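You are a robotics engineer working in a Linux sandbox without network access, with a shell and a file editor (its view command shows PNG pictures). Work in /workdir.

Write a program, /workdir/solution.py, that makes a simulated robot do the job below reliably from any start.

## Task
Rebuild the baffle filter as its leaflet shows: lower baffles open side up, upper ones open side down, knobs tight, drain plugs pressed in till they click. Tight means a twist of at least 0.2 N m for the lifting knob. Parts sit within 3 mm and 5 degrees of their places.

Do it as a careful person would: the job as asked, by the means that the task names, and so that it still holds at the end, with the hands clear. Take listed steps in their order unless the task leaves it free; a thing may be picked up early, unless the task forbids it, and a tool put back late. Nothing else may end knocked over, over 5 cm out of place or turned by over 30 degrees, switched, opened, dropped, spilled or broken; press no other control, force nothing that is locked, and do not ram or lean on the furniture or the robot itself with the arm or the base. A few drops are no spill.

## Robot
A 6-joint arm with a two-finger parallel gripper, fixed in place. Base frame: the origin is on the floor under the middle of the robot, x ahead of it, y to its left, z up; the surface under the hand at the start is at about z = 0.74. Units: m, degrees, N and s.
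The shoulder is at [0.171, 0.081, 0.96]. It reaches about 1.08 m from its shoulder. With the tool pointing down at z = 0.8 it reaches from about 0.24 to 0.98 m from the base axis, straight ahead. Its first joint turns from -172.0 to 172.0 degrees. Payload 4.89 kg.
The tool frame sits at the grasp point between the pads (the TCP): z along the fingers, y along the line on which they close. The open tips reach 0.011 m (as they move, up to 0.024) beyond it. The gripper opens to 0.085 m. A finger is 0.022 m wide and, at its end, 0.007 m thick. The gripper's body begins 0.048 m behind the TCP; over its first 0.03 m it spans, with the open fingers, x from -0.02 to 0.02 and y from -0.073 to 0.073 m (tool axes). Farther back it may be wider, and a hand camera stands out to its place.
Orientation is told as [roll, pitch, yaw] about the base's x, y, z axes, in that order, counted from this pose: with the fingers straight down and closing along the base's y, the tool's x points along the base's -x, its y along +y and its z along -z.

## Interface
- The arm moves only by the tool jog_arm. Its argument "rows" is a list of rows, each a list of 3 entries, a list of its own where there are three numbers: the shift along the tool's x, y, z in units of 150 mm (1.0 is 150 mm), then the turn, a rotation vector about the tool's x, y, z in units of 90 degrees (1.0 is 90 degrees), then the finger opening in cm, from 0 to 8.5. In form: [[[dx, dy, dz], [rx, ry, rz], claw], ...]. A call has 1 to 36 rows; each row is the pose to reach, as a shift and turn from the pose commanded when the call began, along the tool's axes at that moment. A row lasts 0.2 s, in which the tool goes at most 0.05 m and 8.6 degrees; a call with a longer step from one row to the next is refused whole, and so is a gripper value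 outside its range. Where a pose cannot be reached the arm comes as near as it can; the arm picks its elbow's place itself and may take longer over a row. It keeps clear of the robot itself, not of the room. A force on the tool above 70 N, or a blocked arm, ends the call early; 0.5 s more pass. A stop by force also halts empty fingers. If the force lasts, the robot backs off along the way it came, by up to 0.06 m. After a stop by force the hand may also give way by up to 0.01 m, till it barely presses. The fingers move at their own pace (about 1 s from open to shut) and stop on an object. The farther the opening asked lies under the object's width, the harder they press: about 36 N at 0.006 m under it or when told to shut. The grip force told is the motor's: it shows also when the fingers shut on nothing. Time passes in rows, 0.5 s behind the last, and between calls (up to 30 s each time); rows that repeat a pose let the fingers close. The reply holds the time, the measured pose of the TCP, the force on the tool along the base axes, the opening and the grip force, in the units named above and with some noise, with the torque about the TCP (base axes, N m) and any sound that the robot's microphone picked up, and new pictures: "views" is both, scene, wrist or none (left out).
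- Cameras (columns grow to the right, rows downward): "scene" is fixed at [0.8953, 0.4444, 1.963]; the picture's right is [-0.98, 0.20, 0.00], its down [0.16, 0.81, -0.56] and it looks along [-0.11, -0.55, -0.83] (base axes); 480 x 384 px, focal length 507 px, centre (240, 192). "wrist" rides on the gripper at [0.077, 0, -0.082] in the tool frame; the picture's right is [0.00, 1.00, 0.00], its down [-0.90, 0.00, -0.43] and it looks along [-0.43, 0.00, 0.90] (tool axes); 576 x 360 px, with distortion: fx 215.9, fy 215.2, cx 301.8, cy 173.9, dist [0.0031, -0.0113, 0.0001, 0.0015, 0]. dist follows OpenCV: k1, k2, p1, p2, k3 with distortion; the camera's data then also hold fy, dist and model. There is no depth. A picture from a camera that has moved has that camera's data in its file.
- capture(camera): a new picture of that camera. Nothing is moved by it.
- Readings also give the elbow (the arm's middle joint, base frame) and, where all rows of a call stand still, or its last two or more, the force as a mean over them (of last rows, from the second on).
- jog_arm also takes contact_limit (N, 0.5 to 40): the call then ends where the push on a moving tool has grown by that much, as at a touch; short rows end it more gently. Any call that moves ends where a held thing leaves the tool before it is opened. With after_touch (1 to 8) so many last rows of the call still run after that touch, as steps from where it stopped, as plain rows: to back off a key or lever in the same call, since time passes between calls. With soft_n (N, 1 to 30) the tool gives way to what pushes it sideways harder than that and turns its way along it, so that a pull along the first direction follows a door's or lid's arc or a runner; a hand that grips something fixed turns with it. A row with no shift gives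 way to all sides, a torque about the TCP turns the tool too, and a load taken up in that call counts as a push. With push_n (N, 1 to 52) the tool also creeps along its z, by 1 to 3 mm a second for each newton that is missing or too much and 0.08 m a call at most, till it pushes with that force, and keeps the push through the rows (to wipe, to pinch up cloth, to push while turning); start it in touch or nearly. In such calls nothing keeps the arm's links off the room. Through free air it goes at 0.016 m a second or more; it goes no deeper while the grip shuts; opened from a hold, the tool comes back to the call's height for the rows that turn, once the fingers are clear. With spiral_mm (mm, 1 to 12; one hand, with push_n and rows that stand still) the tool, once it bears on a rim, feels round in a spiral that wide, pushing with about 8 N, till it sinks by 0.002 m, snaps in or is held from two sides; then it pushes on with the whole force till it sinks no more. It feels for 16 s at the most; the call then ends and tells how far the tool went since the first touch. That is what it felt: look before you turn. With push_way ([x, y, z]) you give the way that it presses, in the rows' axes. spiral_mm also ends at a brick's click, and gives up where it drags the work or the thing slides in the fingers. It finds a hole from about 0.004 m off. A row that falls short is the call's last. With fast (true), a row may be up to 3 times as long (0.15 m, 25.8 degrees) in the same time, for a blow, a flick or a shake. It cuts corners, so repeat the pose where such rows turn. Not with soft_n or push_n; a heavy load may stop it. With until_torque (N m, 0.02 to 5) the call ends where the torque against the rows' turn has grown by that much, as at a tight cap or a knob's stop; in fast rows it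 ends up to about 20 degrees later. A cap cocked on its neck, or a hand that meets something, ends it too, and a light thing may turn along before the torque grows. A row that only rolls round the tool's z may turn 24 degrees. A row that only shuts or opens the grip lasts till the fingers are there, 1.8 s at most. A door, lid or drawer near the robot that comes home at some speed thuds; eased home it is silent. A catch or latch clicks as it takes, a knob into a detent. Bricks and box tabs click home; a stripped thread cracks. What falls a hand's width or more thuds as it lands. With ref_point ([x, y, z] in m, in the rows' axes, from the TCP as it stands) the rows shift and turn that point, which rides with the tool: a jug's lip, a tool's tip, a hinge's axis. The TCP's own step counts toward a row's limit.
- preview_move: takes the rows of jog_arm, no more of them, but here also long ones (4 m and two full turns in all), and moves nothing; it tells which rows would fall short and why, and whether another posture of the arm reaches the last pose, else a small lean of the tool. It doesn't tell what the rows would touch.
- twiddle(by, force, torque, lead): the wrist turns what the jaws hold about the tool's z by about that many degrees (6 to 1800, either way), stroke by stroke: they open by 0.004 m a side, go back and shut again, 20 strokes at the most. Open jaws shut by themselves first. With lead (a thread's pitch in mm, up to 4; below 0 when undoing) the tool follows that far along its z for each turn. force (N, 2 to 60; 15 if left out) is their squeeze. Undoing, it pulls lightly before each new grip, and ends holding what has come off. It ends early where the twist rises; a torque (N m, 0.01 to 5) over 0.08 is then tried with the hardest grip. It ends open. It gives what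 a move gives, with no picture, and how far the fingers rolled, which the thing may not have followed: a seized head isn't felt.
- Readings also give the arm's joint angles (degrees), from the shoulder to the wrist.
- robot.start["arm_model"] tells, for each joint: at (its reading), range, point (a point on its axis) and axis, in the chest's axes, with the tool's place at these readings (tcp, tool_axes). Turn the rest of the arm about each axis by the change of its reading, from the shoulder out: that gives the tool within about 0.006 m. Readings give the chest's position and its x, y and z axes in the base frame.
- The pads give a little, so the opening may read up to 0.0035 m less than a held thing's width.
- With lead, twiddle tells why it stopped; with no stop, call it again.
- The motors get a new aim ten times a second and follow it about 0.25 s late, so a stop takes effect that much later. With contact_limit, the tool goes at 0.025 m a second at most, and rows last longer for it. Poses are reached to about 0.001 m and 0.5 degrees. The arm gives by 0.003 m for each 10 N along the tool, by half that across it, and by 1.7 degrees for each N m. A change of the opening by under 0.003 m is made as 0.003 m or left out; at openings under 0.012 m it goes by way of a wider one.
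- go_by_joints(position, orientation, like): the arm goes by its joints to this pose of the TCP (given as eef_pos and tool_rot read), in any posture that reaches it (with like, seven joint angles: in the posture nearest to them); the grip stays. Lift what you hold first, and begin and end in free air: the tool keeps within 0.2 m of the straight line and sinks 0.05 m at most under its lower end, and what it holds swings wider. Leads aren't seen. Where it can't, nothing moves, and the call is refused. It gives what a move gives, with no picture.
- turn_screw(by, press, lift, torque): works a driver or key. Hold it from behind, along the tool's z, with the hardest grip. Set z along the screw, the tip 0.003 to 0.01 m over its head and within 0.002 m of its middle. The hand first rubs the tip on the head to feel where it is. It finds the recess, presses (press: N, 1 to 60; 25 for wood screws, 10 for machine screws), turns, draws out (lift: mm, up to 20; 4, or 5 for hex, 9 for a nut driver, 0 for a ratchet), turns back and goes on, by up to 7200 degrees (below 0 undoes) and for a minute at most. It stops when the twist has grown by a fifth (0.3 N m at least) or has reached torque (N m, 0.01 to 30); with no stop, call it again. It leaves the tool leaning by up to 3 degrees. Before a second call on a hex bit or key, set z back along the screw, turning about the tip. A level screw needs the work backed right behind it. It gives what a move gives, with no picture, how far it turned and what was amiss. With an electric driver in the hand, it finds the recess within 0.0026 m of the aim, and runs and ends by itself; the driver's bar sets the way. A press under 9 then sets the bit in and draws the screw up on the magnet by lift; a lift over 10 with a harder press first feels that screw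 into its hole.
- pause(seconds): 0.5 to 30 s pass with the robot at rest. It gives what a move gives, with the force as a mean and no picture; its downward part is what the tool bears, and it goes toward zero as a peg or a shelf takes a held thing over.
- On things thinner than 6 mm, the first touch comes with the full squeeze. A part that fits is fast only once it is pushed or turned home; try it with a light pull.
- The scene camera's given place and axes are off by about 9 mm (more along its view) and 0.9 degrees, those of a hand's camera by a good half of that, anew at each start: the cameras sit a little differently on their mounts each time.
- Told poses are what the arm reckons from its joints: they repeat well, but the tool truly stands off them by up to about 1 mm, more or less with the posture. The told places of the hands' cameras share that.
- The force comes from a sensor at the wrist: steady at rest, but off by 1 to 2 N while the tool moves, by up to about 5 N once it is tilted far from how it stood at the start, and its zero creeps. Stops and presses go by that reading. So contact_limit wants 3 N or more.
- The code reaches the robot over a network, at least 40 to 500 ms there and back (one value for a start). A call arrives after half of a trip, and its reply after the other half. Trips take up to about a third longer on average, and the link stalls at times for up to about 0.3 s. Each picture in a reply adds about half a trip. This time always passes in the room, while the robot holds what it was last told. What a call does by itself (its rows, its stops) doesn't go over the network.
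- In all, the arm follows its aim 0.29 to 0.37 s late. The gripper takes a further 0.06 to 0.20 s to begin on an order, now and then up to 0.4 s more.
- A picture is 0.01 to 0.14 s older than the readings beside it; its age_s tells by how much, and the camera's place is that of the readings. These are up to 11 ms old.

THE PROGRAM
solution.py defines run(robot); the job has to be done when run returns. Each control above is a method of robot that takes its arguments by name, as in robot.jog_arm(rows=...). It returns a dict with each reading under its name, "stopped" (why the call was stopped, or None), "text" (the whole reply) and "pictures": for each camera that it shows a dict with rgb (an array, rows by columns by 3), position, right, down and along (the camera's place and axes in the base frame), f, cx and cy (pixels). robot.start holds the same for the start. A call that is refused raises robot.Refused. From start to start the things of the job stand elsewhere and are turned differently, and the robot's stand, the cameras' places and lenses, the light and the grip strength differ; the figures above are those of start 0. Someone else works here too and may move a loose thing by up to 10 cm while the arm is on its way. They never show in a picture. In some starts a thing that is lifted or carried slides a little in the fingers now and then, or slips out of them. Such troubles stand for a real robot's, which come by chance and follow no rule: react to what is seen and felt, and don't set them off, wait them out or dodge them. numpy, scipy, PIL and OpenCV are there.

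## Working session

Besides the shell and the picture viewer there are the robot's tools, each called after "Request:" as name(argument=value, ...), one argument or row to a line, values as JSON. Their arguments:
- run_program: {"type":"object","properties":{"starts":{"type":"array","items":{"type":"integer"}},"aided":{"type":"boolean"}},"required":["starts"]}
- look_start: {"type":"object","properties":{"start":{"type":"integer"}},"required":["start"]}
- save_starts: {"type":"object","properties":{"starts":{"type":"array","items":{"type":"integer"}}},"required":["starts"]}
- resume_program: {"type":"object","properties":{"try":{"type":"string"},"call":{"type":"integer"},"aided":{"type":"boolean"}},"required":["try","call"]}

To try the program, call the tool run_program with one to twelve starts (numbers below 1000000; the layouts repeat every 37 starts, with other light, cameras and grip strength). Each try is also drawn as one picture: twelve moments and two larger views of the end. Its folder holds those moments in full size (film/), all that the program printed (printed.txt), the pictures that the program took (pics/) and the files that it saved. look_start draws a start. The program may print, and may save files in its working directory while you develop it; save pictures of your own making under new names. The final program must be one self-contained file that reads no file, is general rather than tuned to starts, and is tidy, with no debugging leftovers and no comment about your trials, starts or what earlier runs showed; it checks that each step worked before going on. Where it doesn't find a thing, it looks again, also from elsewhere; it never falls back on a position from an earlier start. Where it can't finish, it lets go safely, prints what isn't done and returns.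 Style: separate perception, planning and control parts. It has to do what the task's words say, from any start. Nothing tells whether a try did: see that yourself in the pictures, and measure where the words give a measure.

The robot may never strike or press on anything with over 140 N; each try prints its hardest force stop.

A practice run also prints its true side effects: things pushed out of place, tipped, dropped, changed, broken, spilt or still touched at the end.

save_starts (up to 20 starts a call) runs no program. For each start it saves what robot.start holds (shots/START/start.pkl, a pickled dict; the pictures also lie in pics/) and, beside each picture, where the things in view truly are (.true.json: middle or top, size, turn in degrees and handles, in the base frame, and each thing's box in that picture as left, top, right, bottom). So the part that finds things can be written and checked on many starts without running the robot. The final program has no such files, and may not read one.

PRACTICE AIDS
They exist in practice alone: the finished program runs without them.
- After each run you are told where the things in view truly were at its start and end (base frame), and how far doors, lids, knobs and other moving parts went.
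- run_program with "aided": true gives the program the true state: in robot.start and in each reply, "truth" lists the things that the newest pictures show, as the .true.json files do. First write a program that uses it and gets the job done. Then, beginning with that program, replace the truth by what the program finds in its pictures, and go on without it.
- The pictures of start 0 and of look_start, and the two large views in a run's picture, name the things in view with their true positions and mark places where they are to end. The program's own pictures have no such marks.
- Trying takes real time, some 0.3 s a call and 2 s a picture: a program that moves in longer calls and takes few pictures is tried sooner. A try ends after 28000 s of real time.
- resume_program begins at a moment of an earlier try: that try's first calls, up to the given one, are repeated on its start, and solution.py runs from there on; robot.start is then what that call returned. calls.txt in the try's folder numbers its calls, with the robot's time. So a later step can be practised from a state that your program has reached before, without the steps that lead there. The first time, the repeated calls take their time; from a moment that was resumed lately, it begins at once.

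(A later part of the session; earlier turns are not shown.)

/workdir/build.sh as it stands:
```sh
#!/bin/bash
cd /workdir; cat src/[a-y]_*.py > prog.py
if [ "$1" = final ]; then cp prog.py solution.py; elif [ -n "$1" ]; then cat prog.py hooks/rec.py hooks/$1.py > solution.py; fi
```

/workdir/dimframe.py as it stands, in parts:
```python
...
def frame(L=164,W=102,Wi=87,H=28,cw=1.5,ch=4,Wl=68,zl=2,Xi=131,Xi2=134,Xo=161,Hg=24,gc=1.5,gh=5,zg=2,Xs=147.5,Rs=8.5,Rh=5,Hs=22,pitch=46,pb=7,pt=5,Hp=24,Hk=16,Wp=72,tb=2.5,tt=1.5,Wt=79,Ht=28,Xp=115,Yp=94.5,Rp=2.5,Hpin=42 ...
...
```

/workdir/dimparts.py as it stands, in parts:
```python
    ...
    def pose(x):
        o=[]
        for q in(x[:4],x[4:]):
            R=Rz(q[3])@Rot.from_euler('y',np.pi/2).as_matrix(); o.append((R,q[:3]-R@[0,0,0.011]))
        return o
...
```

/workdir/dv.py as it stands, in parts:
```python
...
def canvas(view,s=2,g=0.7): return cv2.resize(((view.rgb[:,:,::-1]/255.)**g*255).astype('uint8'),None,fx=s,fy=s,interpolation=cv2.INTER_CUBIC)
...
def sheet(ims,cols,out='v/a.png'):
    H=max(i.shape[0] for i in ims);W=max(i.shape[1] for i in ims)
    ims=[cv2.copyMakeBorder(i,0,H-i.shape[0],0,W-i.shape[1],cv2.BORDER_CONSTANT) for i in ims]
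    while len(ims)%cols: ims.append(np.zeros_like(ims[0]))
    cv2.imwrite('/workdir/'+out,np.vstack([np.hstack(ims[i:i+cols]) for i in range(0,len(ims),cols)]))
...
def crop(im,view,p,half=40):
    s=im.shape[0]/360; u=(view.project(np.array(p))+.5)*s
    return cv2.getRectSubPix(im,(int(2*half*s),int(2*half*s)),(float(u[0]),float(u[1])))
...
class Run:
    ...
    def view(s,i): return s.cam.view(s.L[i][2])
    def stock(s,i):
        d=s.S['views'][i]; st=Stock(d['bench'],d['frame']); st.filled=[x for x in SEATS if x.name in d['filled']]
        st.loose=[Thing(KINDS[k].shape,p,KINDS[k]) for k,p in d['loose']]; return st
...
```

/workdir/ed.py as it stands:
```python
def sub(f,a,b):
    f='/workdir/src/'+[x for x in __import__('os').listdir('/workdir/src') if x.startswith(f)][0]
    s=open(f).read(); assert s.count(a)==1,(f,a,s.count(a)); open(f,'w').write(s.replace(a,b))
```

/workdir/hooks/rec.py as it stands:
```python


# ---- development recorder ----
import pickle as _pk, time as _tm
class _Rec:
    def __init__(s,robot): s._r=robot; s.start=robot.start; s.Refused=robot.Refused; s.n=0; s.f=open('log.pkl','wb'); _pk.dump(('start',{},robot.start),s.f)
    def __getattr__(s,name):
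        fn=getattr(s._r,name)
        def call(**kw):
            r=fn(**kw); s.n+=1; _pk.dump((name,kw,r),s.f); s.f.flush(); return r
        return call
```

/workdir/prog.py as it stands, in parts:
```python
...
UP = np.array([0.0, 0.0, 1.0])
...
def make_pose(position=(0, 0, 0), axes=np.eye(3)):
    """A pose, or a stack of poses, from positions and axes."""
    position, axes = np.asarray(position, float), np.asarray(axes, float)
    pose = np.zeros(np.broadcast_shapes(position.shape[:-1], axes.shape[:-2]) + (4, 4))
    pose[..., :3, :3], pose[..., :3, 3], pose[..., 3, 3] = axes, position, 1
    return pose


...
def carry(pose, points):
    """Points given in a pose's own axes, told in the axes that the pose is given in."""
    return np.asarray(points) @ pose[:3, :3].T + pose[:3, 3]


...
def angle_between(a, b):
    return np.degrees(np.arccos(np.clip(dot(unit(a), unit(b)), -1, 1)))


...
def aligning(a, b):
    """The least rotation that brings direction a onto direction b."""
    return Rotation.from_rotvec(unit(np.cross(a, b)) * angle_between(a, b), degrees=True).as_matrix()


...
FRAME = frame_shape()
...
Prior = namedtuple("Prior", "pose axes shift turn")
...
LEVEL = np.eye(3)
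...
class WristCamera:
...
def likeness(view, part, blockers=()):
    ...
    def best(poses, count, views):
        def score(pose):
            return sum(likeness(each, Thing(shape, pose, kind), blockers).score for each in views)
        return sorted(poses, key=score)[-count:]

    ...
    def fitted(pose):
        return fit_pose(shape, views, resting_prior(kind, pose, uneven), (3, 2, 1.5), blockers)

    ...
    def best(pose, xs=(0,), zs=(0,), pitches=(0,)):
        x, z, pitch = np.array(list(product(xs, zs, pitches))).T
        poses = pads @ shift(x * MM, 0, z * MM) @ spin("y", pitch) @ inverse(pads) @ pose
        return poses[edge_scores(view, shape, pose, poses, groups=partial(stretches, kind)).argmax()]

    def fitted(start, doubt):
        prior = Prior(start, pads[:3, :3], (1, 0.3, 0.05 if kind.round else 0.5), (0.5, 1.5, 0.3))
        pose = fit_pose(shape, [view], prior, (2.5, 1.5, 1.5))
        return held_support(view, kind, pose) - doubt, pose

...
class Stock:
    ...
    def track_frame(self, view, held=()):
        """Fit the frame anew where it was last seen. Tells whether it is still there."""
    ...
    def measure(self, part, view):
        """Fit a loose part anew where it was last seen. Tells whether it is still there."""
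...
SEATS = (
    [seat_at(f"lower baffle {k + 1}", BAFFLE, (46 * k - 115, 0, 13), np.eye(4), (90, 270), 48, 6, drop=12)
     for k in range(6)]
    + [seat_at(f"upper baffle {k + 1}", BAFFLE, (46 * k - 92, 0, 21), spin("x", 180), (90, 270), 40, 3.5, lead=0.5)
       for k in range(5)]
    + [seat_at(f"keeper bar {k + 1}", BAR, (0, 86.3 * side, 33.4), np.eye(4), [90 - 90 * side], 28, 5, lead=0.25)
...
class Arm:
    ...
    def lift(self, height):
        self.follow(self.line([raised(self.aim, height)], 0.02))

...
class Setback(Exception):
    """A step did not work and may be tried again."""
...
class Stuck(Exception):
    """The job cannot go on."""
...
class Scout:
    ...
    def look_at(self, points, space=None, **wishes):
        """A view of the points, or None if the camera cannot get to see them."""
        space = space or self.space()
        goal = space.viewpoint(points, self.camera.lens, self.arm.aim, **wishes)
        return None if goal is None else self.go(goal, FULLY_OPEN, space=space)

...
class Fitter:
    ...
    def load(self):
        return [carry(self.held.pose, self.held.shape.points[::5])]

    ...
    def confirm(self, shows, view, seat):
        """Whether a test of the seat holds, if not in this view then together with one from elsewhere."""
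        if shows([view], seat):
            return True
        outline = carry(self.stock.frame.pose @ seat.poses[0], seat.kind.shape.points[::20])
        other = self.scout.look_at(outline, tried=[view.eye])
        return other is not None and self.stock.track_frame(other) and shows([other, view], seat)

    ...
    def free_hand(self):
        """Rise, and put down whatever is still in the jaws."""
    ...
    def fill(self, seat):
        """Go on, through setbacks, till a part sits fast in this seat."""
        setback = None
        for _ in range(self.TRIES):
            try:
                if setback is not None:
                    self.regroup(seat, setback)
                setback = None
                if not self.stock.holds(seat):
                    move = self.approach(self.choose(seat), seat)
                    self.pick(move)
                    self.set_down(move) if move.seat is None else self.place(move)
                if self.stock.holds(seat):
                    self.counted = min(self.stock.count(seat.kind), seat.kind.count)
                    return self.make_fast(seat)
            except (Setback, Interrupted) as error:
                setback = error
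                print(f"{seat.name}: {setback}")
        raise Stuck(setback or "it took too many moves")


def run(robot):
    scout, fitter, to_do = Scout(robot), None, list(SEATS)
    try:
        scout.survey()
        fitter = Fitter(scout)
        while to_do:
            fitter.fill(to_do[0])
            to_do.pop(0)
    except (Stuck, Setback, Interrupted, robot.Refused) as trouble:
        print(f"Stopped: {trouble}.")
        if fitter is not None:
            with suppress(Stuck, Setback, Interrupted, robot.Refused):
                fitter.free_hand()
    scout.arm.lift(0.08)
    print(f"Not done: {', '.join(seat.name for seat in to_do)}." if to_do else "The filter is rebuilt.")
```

View /workdir/runs/020_start135/film.png

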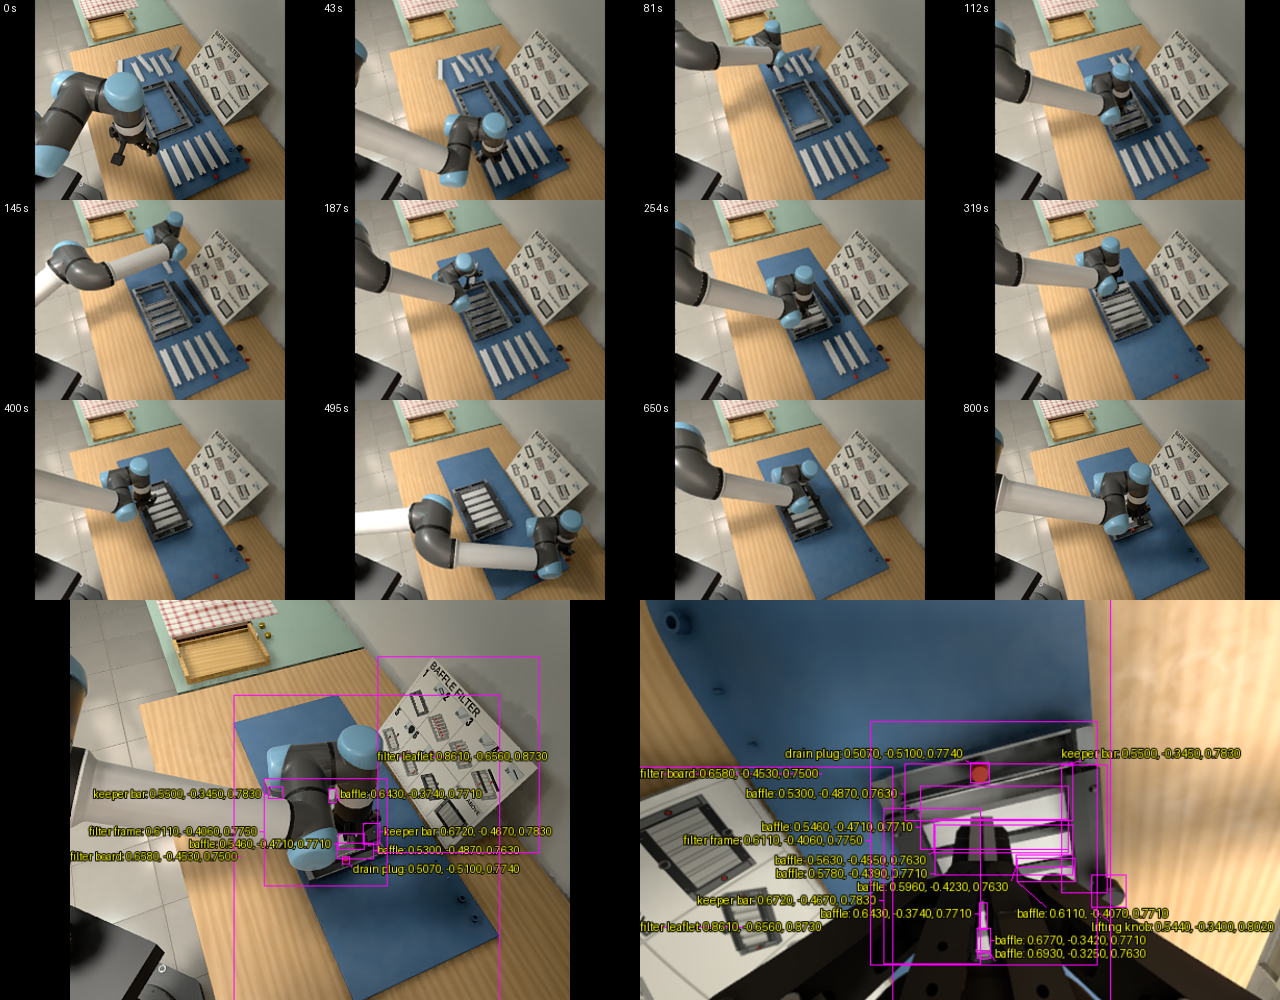

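```bash
cd /workdir && for r in 133 135; do echo "== $r"; awk '/drain plug 2/{f=1} f' runs/020_start$r/trace.txt | cut -c1-140; done; cat sh.py; sed -n 1,80p dv.py
```

```text
== 133
218/618 approach drain plug 2 drain [393, -823, 750]/112 STAGE lean 16>0 w21+16 cost 9.5
220/628 feel False left -0.5,-0.4,-0.2 F -0.9,-0.2,-1.2
221/629 pick w 22.9 d -0.3,0,0.2 r 0,0,0
222/631 measure_held d -0.4,0,-0.3 r 0,0,0 s0.35
223/634 feel True left 0.2,0.1,-4.0 F -0.3,0.8,-0.3
226/646 approach drain plug 2 drain [503, -665, 758]/90 STAGE lean 0>0 w16+16 cost 0.3
227/655 feel False left 0,-0.3,0 F -0.6,0,-0.2
228/657 pick w 14.7 d -0.1,0,0 r 0,0,0
229/659 measure_held d -0.6,0,-0.5 r 0,-0.1,0 s0.52
230/662 feel True left -0.1,0,-4.3 F 0.6,-0.1,-0.3
233/672 approach drain plug 2 drain [488, -679, 758]/85 lean 60>25 w16+16 cost 5.0
235/682 feel False left 0.3,-0.1,0.4 F -0.3,-1.8,-1.6
236/684 pick w 14.7 d 0.5,0,0 r 0,0,0
237/687 measure_held d -0.6,0,-0.5 r 0,5.1,0 s0.51
237/687 frame True d -0.1,0.5,0 r 0,0,-0.2 [0.72 0.73]
237/687 insert RAISED Setback the drain plug cannot be seated as it is held
237/687 place RAISED Setback the drain plug cannot be seated as it is held
238/689 feel False left 0.1,0,0.5 F 0,1.4,-0.3
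241/693 measure_held d 0,0,0 r 0,-0.1,0 s0.48
242/696 feel True left -0.3,-0.2,-4.7 F 0.6,2.3,0.6
245/707 approach RAISED Setback the drain plug is not as it was seen
247/712 approach drain plug 2 drain [416, -580, 765]/0 lean 0>0 w16+16 cost 0.1
248/720 feel False left -0.3,0.3,-0.3 F -0.6,0.2,-0.5
249/721 pick w 15.1 d -0.3,0,0.3 r 0,0,0
250/724 measure_held d 0.1,0,0.1 r 0,4.5,0 s0.60
250/724 frame True d -0.2,0.2,0 r 0,0,0.1 [0.67 0.67]
251/726 feel True left -0.2,-0.3,-2.8 F 0.3,0.5,-1.5
252/730 jog heard snap
253/732 press 9  z 799.9
253/732 lower True 0.3,0.2,-4.8
255/735 frame True d -0.2,0,0 r 0,0,0.1 [0.77 0.77]
255/735 shows_seated True d 0.5,-0.2,-2.1 r 1.1,-0.2,0 e0.58 c0.89
257/739 feel True left -0.3,0.2,-4.3 F -0.7,0.3,-0.1
259/745 press 48  z 808.4
260/746 press_home True
261/748 end
== 135
217/677 approach drain plug 2 drain [506, -874, 747]/92 STAGE lean 24>22 w16+7 cost 7.7
219/691 feel False left -0.1,0.1,0.4 F 1.1,-2.2,-1.2
220/692 pick w 14.7 d -0.1,0,-0.5 r 0,0,0
221/695 measure_held d 0,0,0 r 0,1.5,0 s0.65
222/698 feel True left -0.4,0.3,-4.1 F 1.2,-1.9,-0.2
228/731 approach drain plug 2 drain [430, -707, 759]/83 lean 57>26 w16+16 cost 4.8
229/744 feel False left 0.5,-0.4,-0.2 F 2.9,-2.2,-1.4
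230/746 pick w 14.7 d -0.2,0,0 r 0,0,0
231/748 measure_held d -0.4,0,-0.3 r 0,9.4,0 s0.61
231/748 frame True d 0.7,0,0 r 0,0,-0.1 [0.71 0.71]
231/748 insert RAISED Setback the drain plug cannot be seated as it is held
231/748 place RAISED Setback the drain plug cannot be seated as it is held
232/751 feel False left -0.3,-0.1,-0.2 F -1.5,-1.5,-0.9
235/755 measure_held d -0.1,0,0 r 0,-0.3,0 s0.63
236/758 feel True left -0.1,0.5,-4.3 F -0.5,-2.6,0.6
239/766 approach drain plug 2 drain [417, -580, 765]/2 lean 1>1 w16+16 cost 0.2
240/772 feel False left 0.2,-0.1,0.5 F -0.5,-1.3,-0.3
241/773 pick w 15.0 d -0.1,0,-0.5 r 0,0,0
242/775 measure_held d 0.2,0,0.1 r 0,-0.4,0 s0.75
242/775 frame True d 0.1,0,0 r 0,0,0 [0.79 0.79]
243/778 feel True left 0,0.1,-2.1 F 0.1,-1.6,-0.2
244/782 jog heard snap
245/784 press 9  z 798.3
245/784 lower True 0,-0.1,-5.8
247/787 frame True d -0.3,-0.1,0 r 0,0,0 [0.82 0.82]
247/787 shows_seated True d -0.3,0.2,-1.6 r -0.6,-1.0,0 e0.74 c0.94
249/792 feel True left 0.5,0.3,-4.2 F -0.1,-1.4,0.4
251/797 press 48  z 808.5
252/798 press_home True
253/800 end
from dv import *
def show(L,ids):
  for i in ids:
    n,k,r=L[i]; print(i,r['time_s'],{a:(len(b),np.round(np.array(b[-1][0])*150,1).tolist(),round(b[-1][1][2]*90),round(b[-1][2],2)) if a=='rows' else b for a,b in k.items()},'->',r['eef_pos'],r['joint angles'][-1],'w',r['gripper_width'],r['grip_force'],'F',r['force'],'T',r['torque'],r.get('heard'),(r['stopped'] or '')[:150])
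if __name__=='__main__':
  A=log('014_start76'); show(A,range(27,33)); B=log('014_start82'); print(); show(B,[113,114,115,166,167,168,169,170,171,191,192,193,194,195,196,197])
  for i,(n,k,r) in enumerate(A):
    if 'left' in (r.get('stopped') or ''): show(A,[i-1,i])
  ims=[]
  for L,ids in ((A,(27,30)),(B,(200,203,206,207))):
    for i in ids: ims.append(cv2.resize(canvas(WristCamera(L[0][2]).view(L[i][2]),1,0.6),None,fx=1.1,fy=1.1))
  sheet(ims,2)
from prog import *
import pickle,glob,time,json,sys
np.set_printoptions(precision=4,suppress=True,linewidth=200)
def load(f): return pickle.load(open(f,'rb'))
def canvas(view,s=2,g=0.7): return cv2.resize(((view.rgb[:,:,::-1]/255.)**g*255).astype('uint8'),None,fx=s,fy=s,interpolation=cv2.INTER_CUBIC)
def draw(img,view,shape,pose,col=(0,255,0),r=1):
    s=img.shape[0]/view.rgb.shape[0]
    i=shape.visible(carry(inverse(pose),view.eye)); uv=view.project(carry(pose,shape.points[i]))
    for u in (uv+.5)*s-.5: cv2.circle(img,tuple(np.round(u).astype(int)),r,col,-1)
    return img
def outline(img,mask,col=(0,0,255)):
    m=cv2.resize(mask.astype('uint8'),img.shape[1::-1],interpolation=cv2.INTER_NEAREST); cs,_=cv2.findContours(m,cv2.RETR_LIST,cv2.CHAIN_APPROX_NONE); cv2.drawContours(img,cs,-1,col,1); return img
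def sheet(ims,cols,out='v/a.png'):
    H=max(i.shape[0] for i in ims);W=max(i.shape[1] for i in ims)
    ims=[cv2.copyMakeBorder(i,0,H-i.shape[0],0,W-i.shape[1],cv2.BORDER_CONSTANT) for i in ims]
    while len(ims)%cols: ims.append(np.zeros_like(ims[0]))
    cv2.imwrite('/workdir/'+out,np.vstack([np.hstack(ims[i:i+cols]) for i in range(0,len(ims),cols)]))
def tool_of(r): return make_pose(r['eef_pos'],Rotation.from_euler('xyz',r['tool_rot'],degrees=True).as_matrix())@FINGERS_DOWN
def true_bench(s):
    T=json.load(open(f'/workdir/shots/{s%37}/pics/000_scene.true.json'))['things']
    up=[t for t in T if t['name']=='baffle' and t['tilt']==180]
    c=np.mean([t['centre'] for t in up],0); yaw=(up[0]['yaw']+270)%180-90
    f=shift(*c)@spin('z',yaw)@shift(-0.036,0.3,-0.007)
    return f@shift(0.0657),f@spin('z',90),T
def log(d):
    f=open(glob.glob('/workdir/runs/'+d+'*/log.pkl')[0] if not d.endswith('.pkl') else d,'rb'); o=[]
    while True:
        try: o.append(pickle.load(f))
        except EOFError: return o
import os
def dataset(name):
    """calibrated views of a run: cam, bench, frame, views, truth"""
    L=log(name); s=int(name.split('start')[1]); cam=WristCamera(L[0][2]); bench,frame,T=true_bench(s)
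    cf=f'/workdir/v/mount_{name}.npy'
    if not os.path.exists(cf):
        V=[cam.view(r) for n,k,r in L[:4]]; F=[find_frame(v,bench) for v in V]; ok=[i for i in range(4) if F[i] is not None]
        fr=cam.calibrate([V[i] for i in ok],[F[i] for i in ok]); np.save(cf,np.stack([cam.mount,fr]))
    cam.mount,fr=np.load(cf); cam.calibrated=True
    return cam,bench,fr,[cam.view(r) for n,k,r in L if r.get('pictures',{}).get('wrist')],T
SETS=['009_start0','009_start2']+[f'010_start{s}' for s in (40, 41, 43, 45, 48, 54, 59, 65, 66, 69)]
def crop(im,view,p,half=40):
    s=im.shape[0]/360; u=(view.project(np.array(p))+.5)*s
    return cv2.getRectSubPix(im,(int(2*half*s),int(2*half*s)),(float(u[0]),float(u[1])))
NM={BAFFLE:'baffle',BAR:'keeper bar',KNOB:'lifting knob',PLUG:'drain plug'}
def true_stock(s,rng=None):
    bench,frame,T=true_bench(s); st=Stock(bench,frame); g=Terrain(bench,[st.frame])
    for t in T:
        kind=[k for k in NM if NM[k]==t['name']]
        if not kind: continue
        kind=kind[0]; c=np.array(t['centre'])
        if kind.round:
            yaw=t['yaw'] if rng is None else rng.uniform(0,360)
            p=make_pose(c)@spin('z',yaw)@spin('y',t['tilt'])@shift(z=.0045)
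        else:
            p=make_pose(c)@spin('z',t['yaw']+(90 if kind is BAFFLE else 0))@spin('x',180*(t['tilt']>90))
            if 3<t['tilt']<90: p=settled(g,kind.shape,p)
        st.loose.append(Thing(kind.shape,p,kind))
    return st
KINDS={k.name:k for k in (BAFFLE,BAR,KNOB,PLUG)}
class Run:
    def __init__(s,name):
        s.name=name; s.L=log(name); s.S=load(glob.glob(f'/workdir/v/state_{name}*.pkl')[0]); s.cam=WristCamera(s.L[0][2]); s.cam.calibrated=True
        s.cam.mount=next(iter(s.S['views'].values()))['mount']
    def view(s,i): return s.cam.view(s.L[i][2])
    def stock(s,i):
        d=s.S['views'][i]; st=Stock(d['bench'],d['frame']); st.filled=[x for x in SEATS if x.name in d['filled']]
        st.loose=[Thing(KINDS[k].shape,p,KINDS[k]) for k,p in d['loose']]; return st
def dd(a,b,axes=np.eye(3)):
    s=step_between(a,b); return f"d{np.round(s[:3]@axes*1000,1).tolist()} r{np.round(np.degrees(s[3:]@axes),1).tolist()}"
```

```bash
cd /workdir && python3 - <<'E'
import json,glob
from collections import Counter
c=Counter()
for s in range(37):
    seen={}
    for f in glob.glob(f'shots/{s}/pics/000_*.true.json'):
        for t in json.load(open(f))['things']:
            if t['name'] in('drain plug','lifting knob'): seen[tuple(t['centre'])]=t
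    for t in seen.values(): c[(t['name'],round(t['tilt']),round(t['centre'][2],3))]+=1
for k in sorted(c): print(k,c[k])
E
grep -h "approach drain plug" runs/01[4-9]*/trace.txt runs/020*/trace.txt | awk '{print $7,$8,$9,$10,$11,$12}' | awk -F/ '{print $2}' | sort -n | awk '{printf "%s ",$1}'; echo; grep -h -A4 "approach drain plug.*lean [56]" runs/01[4-9]*/trace.txt runs/020*/trace.txt | grep -E "approach|measure_held" | cut -c1-110
```

```text
('drain plug', 88, 0.758) 1
('drain plug', 90, 0.748) 9
('drain plug', 90, 0.758) 22
('drain plug', 93, 0.758) 1
('drain plug', 112, 0.751) 1
('drain plug', 113, 0.752) 1
('lifting knob', 0, 0.753) 10
('lifting knob', 0, 0.763) 53
('lifting knob', 0, 0.764) 1
('lifting knob', 2, 0.764) 2
('lifting knob', 74, 0.763) 1
('lifting knob', 90, 0.753) 2
('lifting knob', 180, 0.753) 5
0 1 2 83 84 85 85 85 85 87 88 88 89 89 89 89 89 89 89 89 89 90 90 90 90 90 90 90 90 90 90 90 90 91 91 91 91 91 91 91 92 92 92 92 93 93 112 114 131 135 148 151 151 
200/542 approach drain plug 1 drain [606, -284, 758]/84 lean 57>27 w16+16 cost 4.8
203/552 measure_held d -6.9,0.1,9.4 r 0,15.5,0 s0.51
220/590 approach drain plug 1 drain [615, -195, 758]/90 lean 57>33 w16+16 cost 5.0
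223/599 measure_held d -0.2,0,-0.1 r 0,-0.4,0 s0.67
240/639 approach drain plug 2 drain [674, 424, 758]/89 lean 57>32 w16+16 cost 5.1
244/649 measure_held d -0.5,-0.1,0 r 0.1,0.3,0 s0.62
217/561 approach drain plug 1 drain [545, -763, 758]/91 lean 60>31 w16+16 cost 6.2
221/575 measure_held d -0.2,-0.1,-0.2 r 0,-0.1,0 s0.52
230/596 approach drain plug 1 drain [417, -583, 757]/91 lean 60>31 w16+16 cost 6.2
233/607 measure_held d 0,0.1,0 r -0.1,-0.5,0 s0.69
251/664 approach drain plug 2 drain [503, -667, 757]/91 lean 60>31 w16+16 cost 6.2
255/678 measure_held d -0.1,0,-0.1 r 0,0.4,0 s0.62
221/616 approach drain plug 1 drain [684, -166, 757]/90 lean 60>30 w16+16 cost 6.2
225/629 measure_held d 0.3,0,0.2 r 0,0.5,0 s0.70
245/688 approach drain plug 2 drain [665, -246, 758]/91 lean 60>31 w16+16 cost 5.2
248/700 measure_held d 0.2,0,0.1 r 0,-0.5,0 s0.63
207/536 approach drain plug 1 drain [340, -794, 758]/89 lean 57>32 w16+16 cost 5.0
210/550 measure_held d -0.3,0,-0.2 r 0,0.5,0 s0.71
229/609 approach drain plug 2 drain [289, -639, 758]/90 lean 57>33 w16+16 cost 5.1
232/618 measure_held d -0.2,0,-0.2 r 0,-0.1,0 s0.65
219/603 approach drain plug 1 drain [798, -287, 758]/90 lean 57>33 w16+16 cost 6.1
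222/614 measure_held d 0,0,0 r 0,0.4,0 s0.58
239/664 approach drain plug 2 drain [746, -97, 758]/92 lean 60>32 w16+16 cost 6.2
242/675 measure_held d -0.3,0,-0.3 r 0,-0.1,0 s0.66
197/551 approach drain plug 1 drain [210, -737, 757]/92 lean 60>32 w16+16 cost 6.2
200/563 measure_held d -0.2,0,-0.2 r 0,-0.5,0 s0.57
217/618 approach drain plug 2 drain [394, -698, 757]/89 lean 57>32 w16+16 cost 6.0
220/632 measure_held d -0.3,0,-0.2 r 0,0.1,0 s0.51
202/566 approach drain plug 1 drain [327, -734, 758]/91 lean 60>31 w16+16 cost 7.1
205/581 measure_held d 0.2,0,0.1 r 0,0.2,0 s0.61
233/682 approach drain plug 2 drain [417, -577, 757]/92 lean 60>32 w16+16 cost 6.2
236/694 measure_held d -0.1,0,-0.1 r 0,-0.1,0 s0.68
218/639 approach drain plug 1 drain [319, -708, 757]/89 lean 57>32 w16+16 cost 6.1
222/653 measure_held d -0.6,0,-0.5 r 0,0.1,0 s0.54
250/744 approach drain plug 2 drain [451, -644, 758]/88 lean 57>31 w16+16 cost 5.0
253/759 measure_held d -0.4,0,-0.3 r 0,0.3,0 s0.53
219/576 approach drain plug 1 drain [365, -500, 758]/91 lean 60>31 w16+7 cost 7.0
222/589 measure_held d -0.4,0,-0.3 r 0,0.2,0 s0.58
14/698 approach drain plug 1 drain [289, -638, 758]/89 lean 57>32 w16+16 cost 5.4
17/708 measure_held d -0.3,0,-0.2 r 0,0.3,0 s0.73
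211/650 approach drain plug 1 drain [606, -284, 758]/85 lean 61>25 w16+16 cost 8.5
214/666 measure_held d 0,0,0 r 0,0,0 s0.53
232/723 approach drain plug 2 drain [614, -195, 757]/89 lean 57>32 w16+16 cost 6.4
235/738 measure_held d 0,0,0 r 0,0.5,0 s0.57
203/577 approach drain plug 1 drain [546, -762, 758]/90 lean 60>30 w16+16 cost 6.5
207/591 measure_held d -0.5,0,-0.5 r 0,-0.7,0 s0.59
233/672 approach drain plug 2 drain [488, -679, 758]/85 lean 60>25 w16+16 cost 5.0
237/687 measure_held d -0.6,0,-0.5 r 0,5.1,0 s0.51
202/631 approach drain plug 1 drain [375, -755, 758]/90 lean 60>30 w16+16 cost 5.6
206/647 measure_held d -0.6,0,-0.4 r 0,-0.3,0 s0.60
228/731 approach drain plug 2 drain [430, -707, 759]/83 lean 57>26 w16+16 cost 4.8
231/748 measure_held d -0.4,0,-0.3 r 0,9.4,0 s0.61
237/679 approach drain plug 2 drain [367, -629, 757]/88 lean 57>31 w16+16 cost 6.4
240/690 measure_held d -0.5,0,-0.4 r 0,0.1,0 s0.46
```

```bash
cd /workdir && export OMP_NUM_THREADS=1 OPENBLAS_NUM_THREADS=1 && cat replay.py && cat mkresume.py && time python3 replay.py 020_start133 020_start135 2>&1 | tail
```

```text
"""Replays a run's own solution.py on its log and dumps the state at each picture to v/state_<run>.pkl"""
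import sys,os,pickle,glob,types,tempfile,numpy as np
def log(d):
    f=open(d+'/log.pkl','rb'); o=[]
    while True:
        try: o.append(pickle.load(f))
        except EOFError: return o
class End(BaseException): pass
def main(name):
    d=glob.glob('/workdir/runs/'+name+'*')[0]; L=log(d); os.chdir(tempfile.mkdtemp())
    M=types.ModuleType('sol'); sys.modules['sol']=M; exec(compile(open(d+'/solution.py').read(),'sol','exec'),M.__dict__)
    class R:
        Refused=type('Refused',(Exception,),{}); start=L[0][2]; n=0
        def __getattr__(s,a):
            def call(**k):
                R.n+=1
                if R.n>=len(L): raise End()
                if a=='jog_arm' and len(k['rows'])!=len(L[R.n][1]['rows']): print('diverged at',R.n); raise End()
                return L[R.n][2]
            return call
    out={'views':{},'held':[]}; S=[None]
    v0=M.Scout.view
    def view(s):
        if s.stock: out['views'][R.n]=dict(mount=s.camera.mount,bench=s.stock.bench,frame=s.stock.frame.pose,filled=[x.name for x in s.stock.filled],loose=[(p.kind.name,p.pose) for p in s.stock.loose])
        return v0(s)
    M.Scout.view=view; m0=M.measure_held
    def mh(v,k,h): r=m0(v,k,h); out['held'].append((R.n,k.name,h,r[0],r[1])); return r
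    M.measure_held=mh
    try: M.run(R())
    except End: pass
    pickle.dump(out,open(f'/workdir/v/state_{os.path.basename(d)}.pkl','wb')); print(name,R.n,len(L),len(out['views']))
for a in sys.argv[1:]: main(a)
"""mkresume.py RUN CALL [lost x y z]: builds solution.py that goes on from that call of a replayed run"""
from dv import *
import subprocess
name,call=sys.argv[1],int(sys.argv[2]); R=Run(name); d=R.S['views'][min(k for k in R.S['views'] if k>=call)]; s0=R.L[0][2]
l=lambda a:repr(np.asarray(a).tolist())
pic={k:(v.tolist() if isinstance(v,np.ndarray) else v) for k,v in s0['pictures']['wrist'].items() if k!='rgb'}
start={k:s0[k] for k in ('eef_pos','tool_rot','chest position','arm_model')}
lost=[float(x) for x in sys.argv[4:7]]
open('hooks/res.py','w').write(open('hooks/dbg.py').read()+f'''
_S0={start!r}; _S0['pictures']={{'wrist':{{**{pic!r},'rgb':np.zeros((360,576,3),np.uint8)}}}}
def run(robot):
    _R[0]=robot=_Rec(robot); K={{k.name:k for k in (BAFFLE,BAR,KNOB,PLUG)}}
    sc=Scout.__new__(Scout); sc.robot,sc.arm,sc.eyes=robot,Arm(robot),defaultdict(list)
    sc.camera,sc.kinematics=WristCamera(_S0),Kinematics(_S0); sc.camera.mount=np.array({l(d['mount'])}); sc.camera.calibrated=True
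    st=sc.stock=Stock(np.array({l(d['bench'])}),np.array({l(d['frame'])})); st.filled=[x for x in SEATS if x.name in {d['filled']!r}]
    st.loose=[Thing(K[k].shape,np.array(p),K[k]) for k,p in {[(k,p.tolist()) for k,p in d['loose']]!r}]
    f=Fitter(sc); todo=[x for x in SEATS if not st.holds(x)]
    try:
        if {lost!r}:
            f.last_seen[todo[0].kind]=np.array({lost!r}); f.counted=st.count(todo[0].kind)+1; f.regroup(todo[0],None)
        for seat in todo[:_SEATS[0]]: f.fill(seat); print('done',seat.name)
    except (Stuck,Setback,Interrupted) as e: print('stuck',e)
    sc.arm.lift(0.08)
_SEATS=[{os.environ.get('N',20)}]
''')
subprocess.run(['./build.sh','res'])
drain plug 2: the drain plug cannot be seated as it is held
drain plug 2: the drain plug is not as it was seen
The filter is rebuilt.
020_start133 261 262 74
lower baffle 1: the baffle is not as it was seen
drain plug 2: the drain plug cannot be seated as it is held
The filter is rebuilt.
020_start135 253 254 80
real	4m46.176s
user	4m42.786s
sys	0m2.188s
```

```bash
cd /workdir && export OMP_NUM_THREADS=1 OPENBLAS_NUM_THREADS=1 && cat > t13.py <<'E'
from dv import *
for name,ids in (('020_start133',range(230,248)),('020_start135',range(222,240))):
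    R=Run(name); ims=[]
    for i in ids:
        if i in R.S['views']:
            st=R.stock(i); print(name,i,R.L[i][2]['time_s'],[(np.round(p.position*1000,1).tolist(),round(angle_between(p.pose[:3,2],UP)),round(float(np.degrees(np.arctan2(p.pose[1,2],p.pose[0,2]))))) for p in st.loose])
R=Run('020_start135'); ims=[]
for i in (224,225,226,227,228):
    if i in R.S['views']:
        v=R.view(i); im=canvas(v,4); ims.append(crop(im,v,(0.430,-0.707,0.758),40))
R=Run('020_start133')
for i in (232,233,244,245,246,247):
    if i in R.S['views']:
        v=R.view(i); im=canvas(v,4); ims.append(crop(im,v,(0.488,-0.679,0.758) if i<240 else (0.416,-0.580,0.765),40))
sheet(ims,4)
E
python3 t13.py
```

```text
020_start133 232 665.5 []
020_start133 233 671.7 [([487.4, -678.9, 757.9], 87, 166)]
020_start133 237 687.0 []
020_start133 241 693.2 []
020_start133 244 699.8 []
020_start133 245 707.3 [([407.3, -577.3, 759.1], 74, 165)]
020_start133 247 712.4 [([416.2, -579.4, 765.1], 0, 148)]
020_start135 224 701.2 []
020_start135 226 713.0 [([430.0, -707.8, 757.8], 85, 44)]
020_start135 227 726.0 [([429.7, -708.2, 757.5], 84, 44)]
020_start135 228 730.8 [([430.3, -707.4, 759.0], 82, 45)]
020_start135 231 748.5 []
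020_start135 235 755.0 []
020_start135 238 761.8 []
020_start135 239 766.0 [([417.0, -579.9, 765.0], 1, 175)]
```

View /workdir/v/a.png

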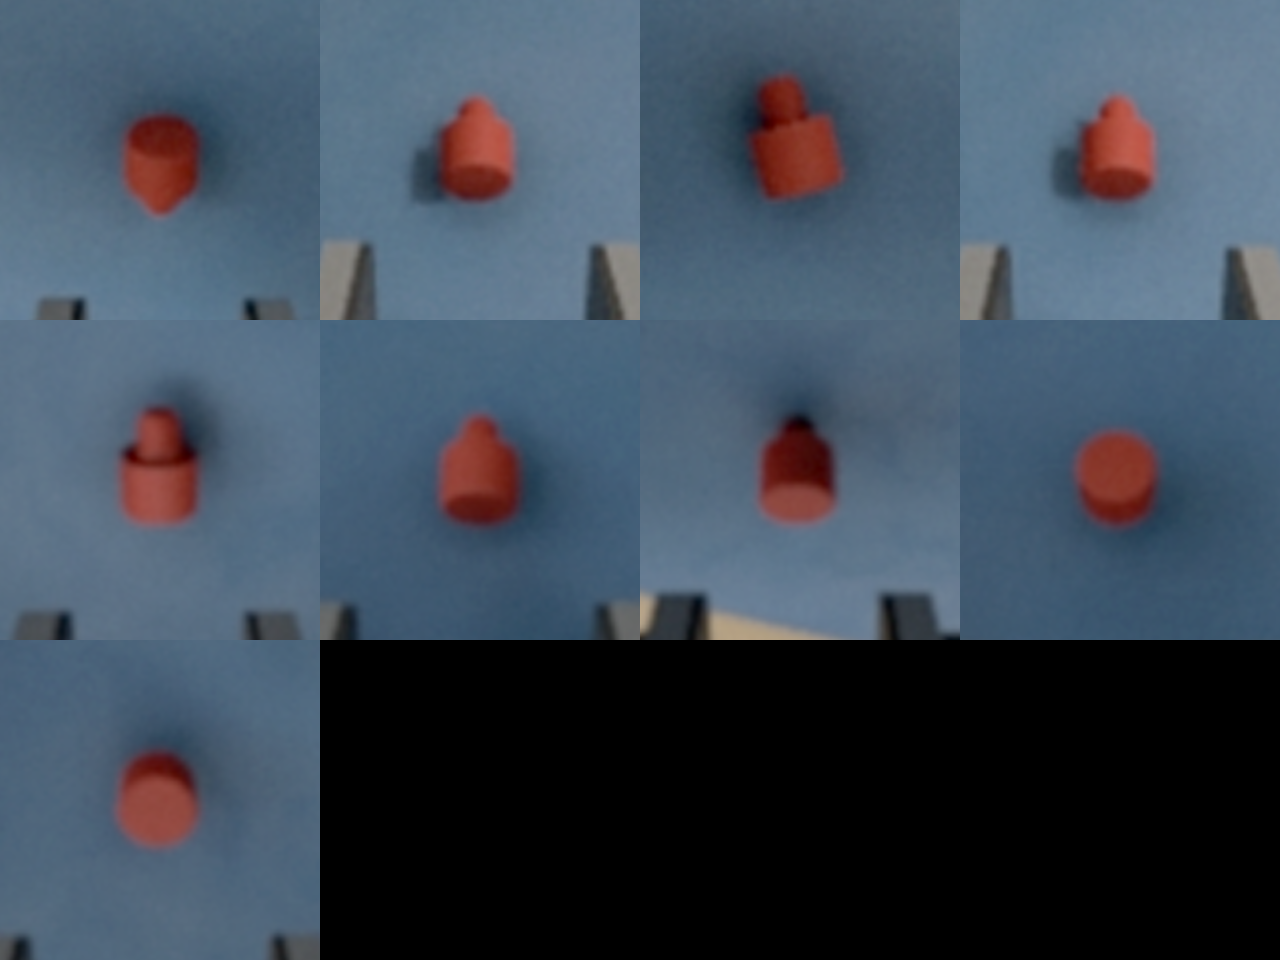

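```bash
cd /workdir && export OMP_NUM_THREADS=1 OPENBLAS_NUM_THREADS=1 && python3 - <<'E'
from ed import sub
sub('d_',"""    if kind.round:
        tips = uneven or abs(pose[2, 2]) < 0.9
        return Prior(pose, LEVEL, (10, 10, 0.6), (5, 5, 30) if tips else (1.5, 1.5, 30))
""","""    if kind.round:
        axis = pose[:3, 2]
        at_rest = axis * (UP if abs(axis[2]) > 0.7 else 1 - UP)
        if uneven or angle_between(axis, at_rest) > 11:
            return Prior(pose, LEVEL, (10, 10, 0.6), (5, 5, 30))
        return Prior(make_pose(pose[:3, 3], aligning(axis, at_rest) @ pose[:3, :3]), LEVEL, (10, 10, 0.6), (0.8, 0.8, 30))
""")
sub('d_',"""    pose = best(fits, 1, views)[0]
    if uneven and not kind.round and""","""    pose = best(fits, 1, views)[0]
    if kind.round:
        pose = fitted(pose)
    elif uneven and""")
E
./build.sh && cat > t14.py <<'E'
from dv import *
for name,ids,c in (('020_start135',(224,226,227,228),None),('020_start133',(232,233),None),('020_start133',(244,245,247),None)):
    R=Run(name); st=R.stock(ids[1]); p=st.loose[0]
    for i in ids:
        ok=st.measure(p,R.view(i)); print(name,i,ok,np.round(p.position*1000,1).tolist(),round(angle_between(p.pose[:3,2],UP),1),round(float(np.degrees(np.arctan2(p.pose[1,2],p.pose[0,2])))),np.round(likeness(R.view(i),p),2))
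E
python3 t14.py; cat t11.py | head -40
```

```text
020_start135 224 True [430.1, -707.9, 757.4] 89.8 41 [39.62  0.71  0.9 ]
020_start135 226 True [429.8, -708.3, 756.8] 89.8 42 [43.75  0.8   0.91]
020_start135 227 True [430.3, -707.6, 758.2] 89.6 44 [53.5   0.82  0.96]
020_start135 228 True [430.1, -707.8, 757.2] 89.9 43 [45.59  0.79  0.92]
020_start133 232 True [487.5, -678.9, 757.4] 89.9 166 [51.99  0.75  0.89]
020_start133 233 True [487.4, -678.9, 756.9] 90.0 166 [39.38  0.67  0.9 ]
020_start133 244 True [407.4, -577.3, 759.0] 76.0 164 [40.63  0.65  0.88]
020_start133 245 False [407.4, -577.3, 759.0] 76.0 164 [-17.73   0.11   0.39]
020_start133 247 True [416.0, -579.6, 765.2] 0.3 8 [42.68  0.91  0.88]
# survey regression: the survey views of recorded runs against the truth
from dv import *
def surveyed(name):
    if name in SETS:
        cam,bench,fr,V,T=dataset(name); V=V[:12]
    else:
        R=Run(name); i=min(R.S['views']); st=R.stock(max(k for k in R.S['views'] if k<12)); bench,fr=st.bench,st.frame.pose
        V=[R.view(k) for k in sorted(R.S['views'])[:4]]; V=sorted(V,key=lambda view: abs(carry(inverse(bench), view.eye)[1])); T=true_bench(int(name.split('start')[1]))[2]
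    st=Stock(bench,fr); t=time.time()
    for v in V: st.update(v)
    T=[x for x in T if x['name'] in NM.values()]; out=[]; used=set()
    for p in st.loose:
        c=[(np.linalg.norm((np.array(x['centre'])-p.position)[:2]),k) for k,x in enumerate(T) if x['name']==NM[p.kind]]
        d,k=min(c,default=(1,-1))
        if d>(.008 if p.kind.round else .004): out.append(f"EXTRA {p.kind.name[:6]}{np.round(p.position*1000).astype(int).tolist()} {d*1000:.0f}" if p.kind is not PLUG else '')
        else:
            used.add(k)
            if p.kind is BAFFLE and (p.pose[2,2]<0)!=(T[k]['tilt']>90): out.append('FLIP')
    out+=[f"MISS {x['name'][-6:]}{x['centre']}" for k,x in enumerate(T) if k not in used]
    print(name,len(st.loose),f'{time.time()-t:.0f}s',' '.join(out),flush=True)
for name in sys.argv[1:] or ['014_start76','014_start82','015_start113','016_start96','016_start39','016_start71','017_start85','017_start75','017_start100']+SETS: surveyed(name)
```

```bash
cd /workdir && export OMP_NUM_THREADS=1 OPENBLAS_NUM_THREADS=1 && python3 - <<'E'
from ed import sub
sub('t_',"""        raise Stuck(setback or "it took too many moves")
""","""        raise Stuck(setback or "it took too many moves")

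    def review(self):
        \"\"\"Stand back and look the filter over. Gives the knobs' and plugs' seats that are no longer seen filled.\"\"\"
        self.arm.lift(0.04)
        view = self.scout.look_at(carry(self.stock.frame.pose, FRAME.points[::20]))
        if view is None or not self.stock.track_frame(view):
            raise Setback("the filter cannot be looked over")
        return [seat for seat in SEATS if seat.kind.round and not self.confirm(self.stock.shows_seated, view, seat)]
""")
sub('t_',"""            to_do.pop(0)
    except""","""            to_do.pop(0)
        to_do = fitter.review()
    except""")
sub('t_',"""                fitter.free_hand()
    scout.arm.lift(0.08)
""","""                fitter.free_hand()
        scout.arm.lift(0.08)
""")
E
./build.sh dbg && tail -22 prog.py && python3 -c "import solution" && rm -f trace.txt
```

```text
        view = self.scout.look_at(carry(self.stock.frame.pose, FRAME.points[::20]))
        if view is None or not self.stock.track_frame(view):
            raise Setback("the filter cannot be looked over")
        return [seat for seat in SEATS if seat.kind.round and not self.confirm(self.stock.shows_seated, view, seat)]


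def run(robot):
    scout, fitter, to_do = Scout(robot), None, list(SEATS)
    try:
        scout.survey()
        fitter = Fitter(scout)
        while to_do:
            fitter.fill(to_do[0])
            to_do.pop(0)
        to_do = fitter.review()
    except (Stuck, Setback, Interrupted, robot.Refused) as trouble:
        print(f"Stopped: {trouble}.")
        if fitter is not None:
            with suppress(Stuck, Setback, Interrupted, robot.Refused):
                fitter.free_hand()
        scout.arm.lift(0.08)
    print(f"Not done: {', '.join(seat.name for seat in to_do)}." if to_do else "The filter is rebuilt.")
```

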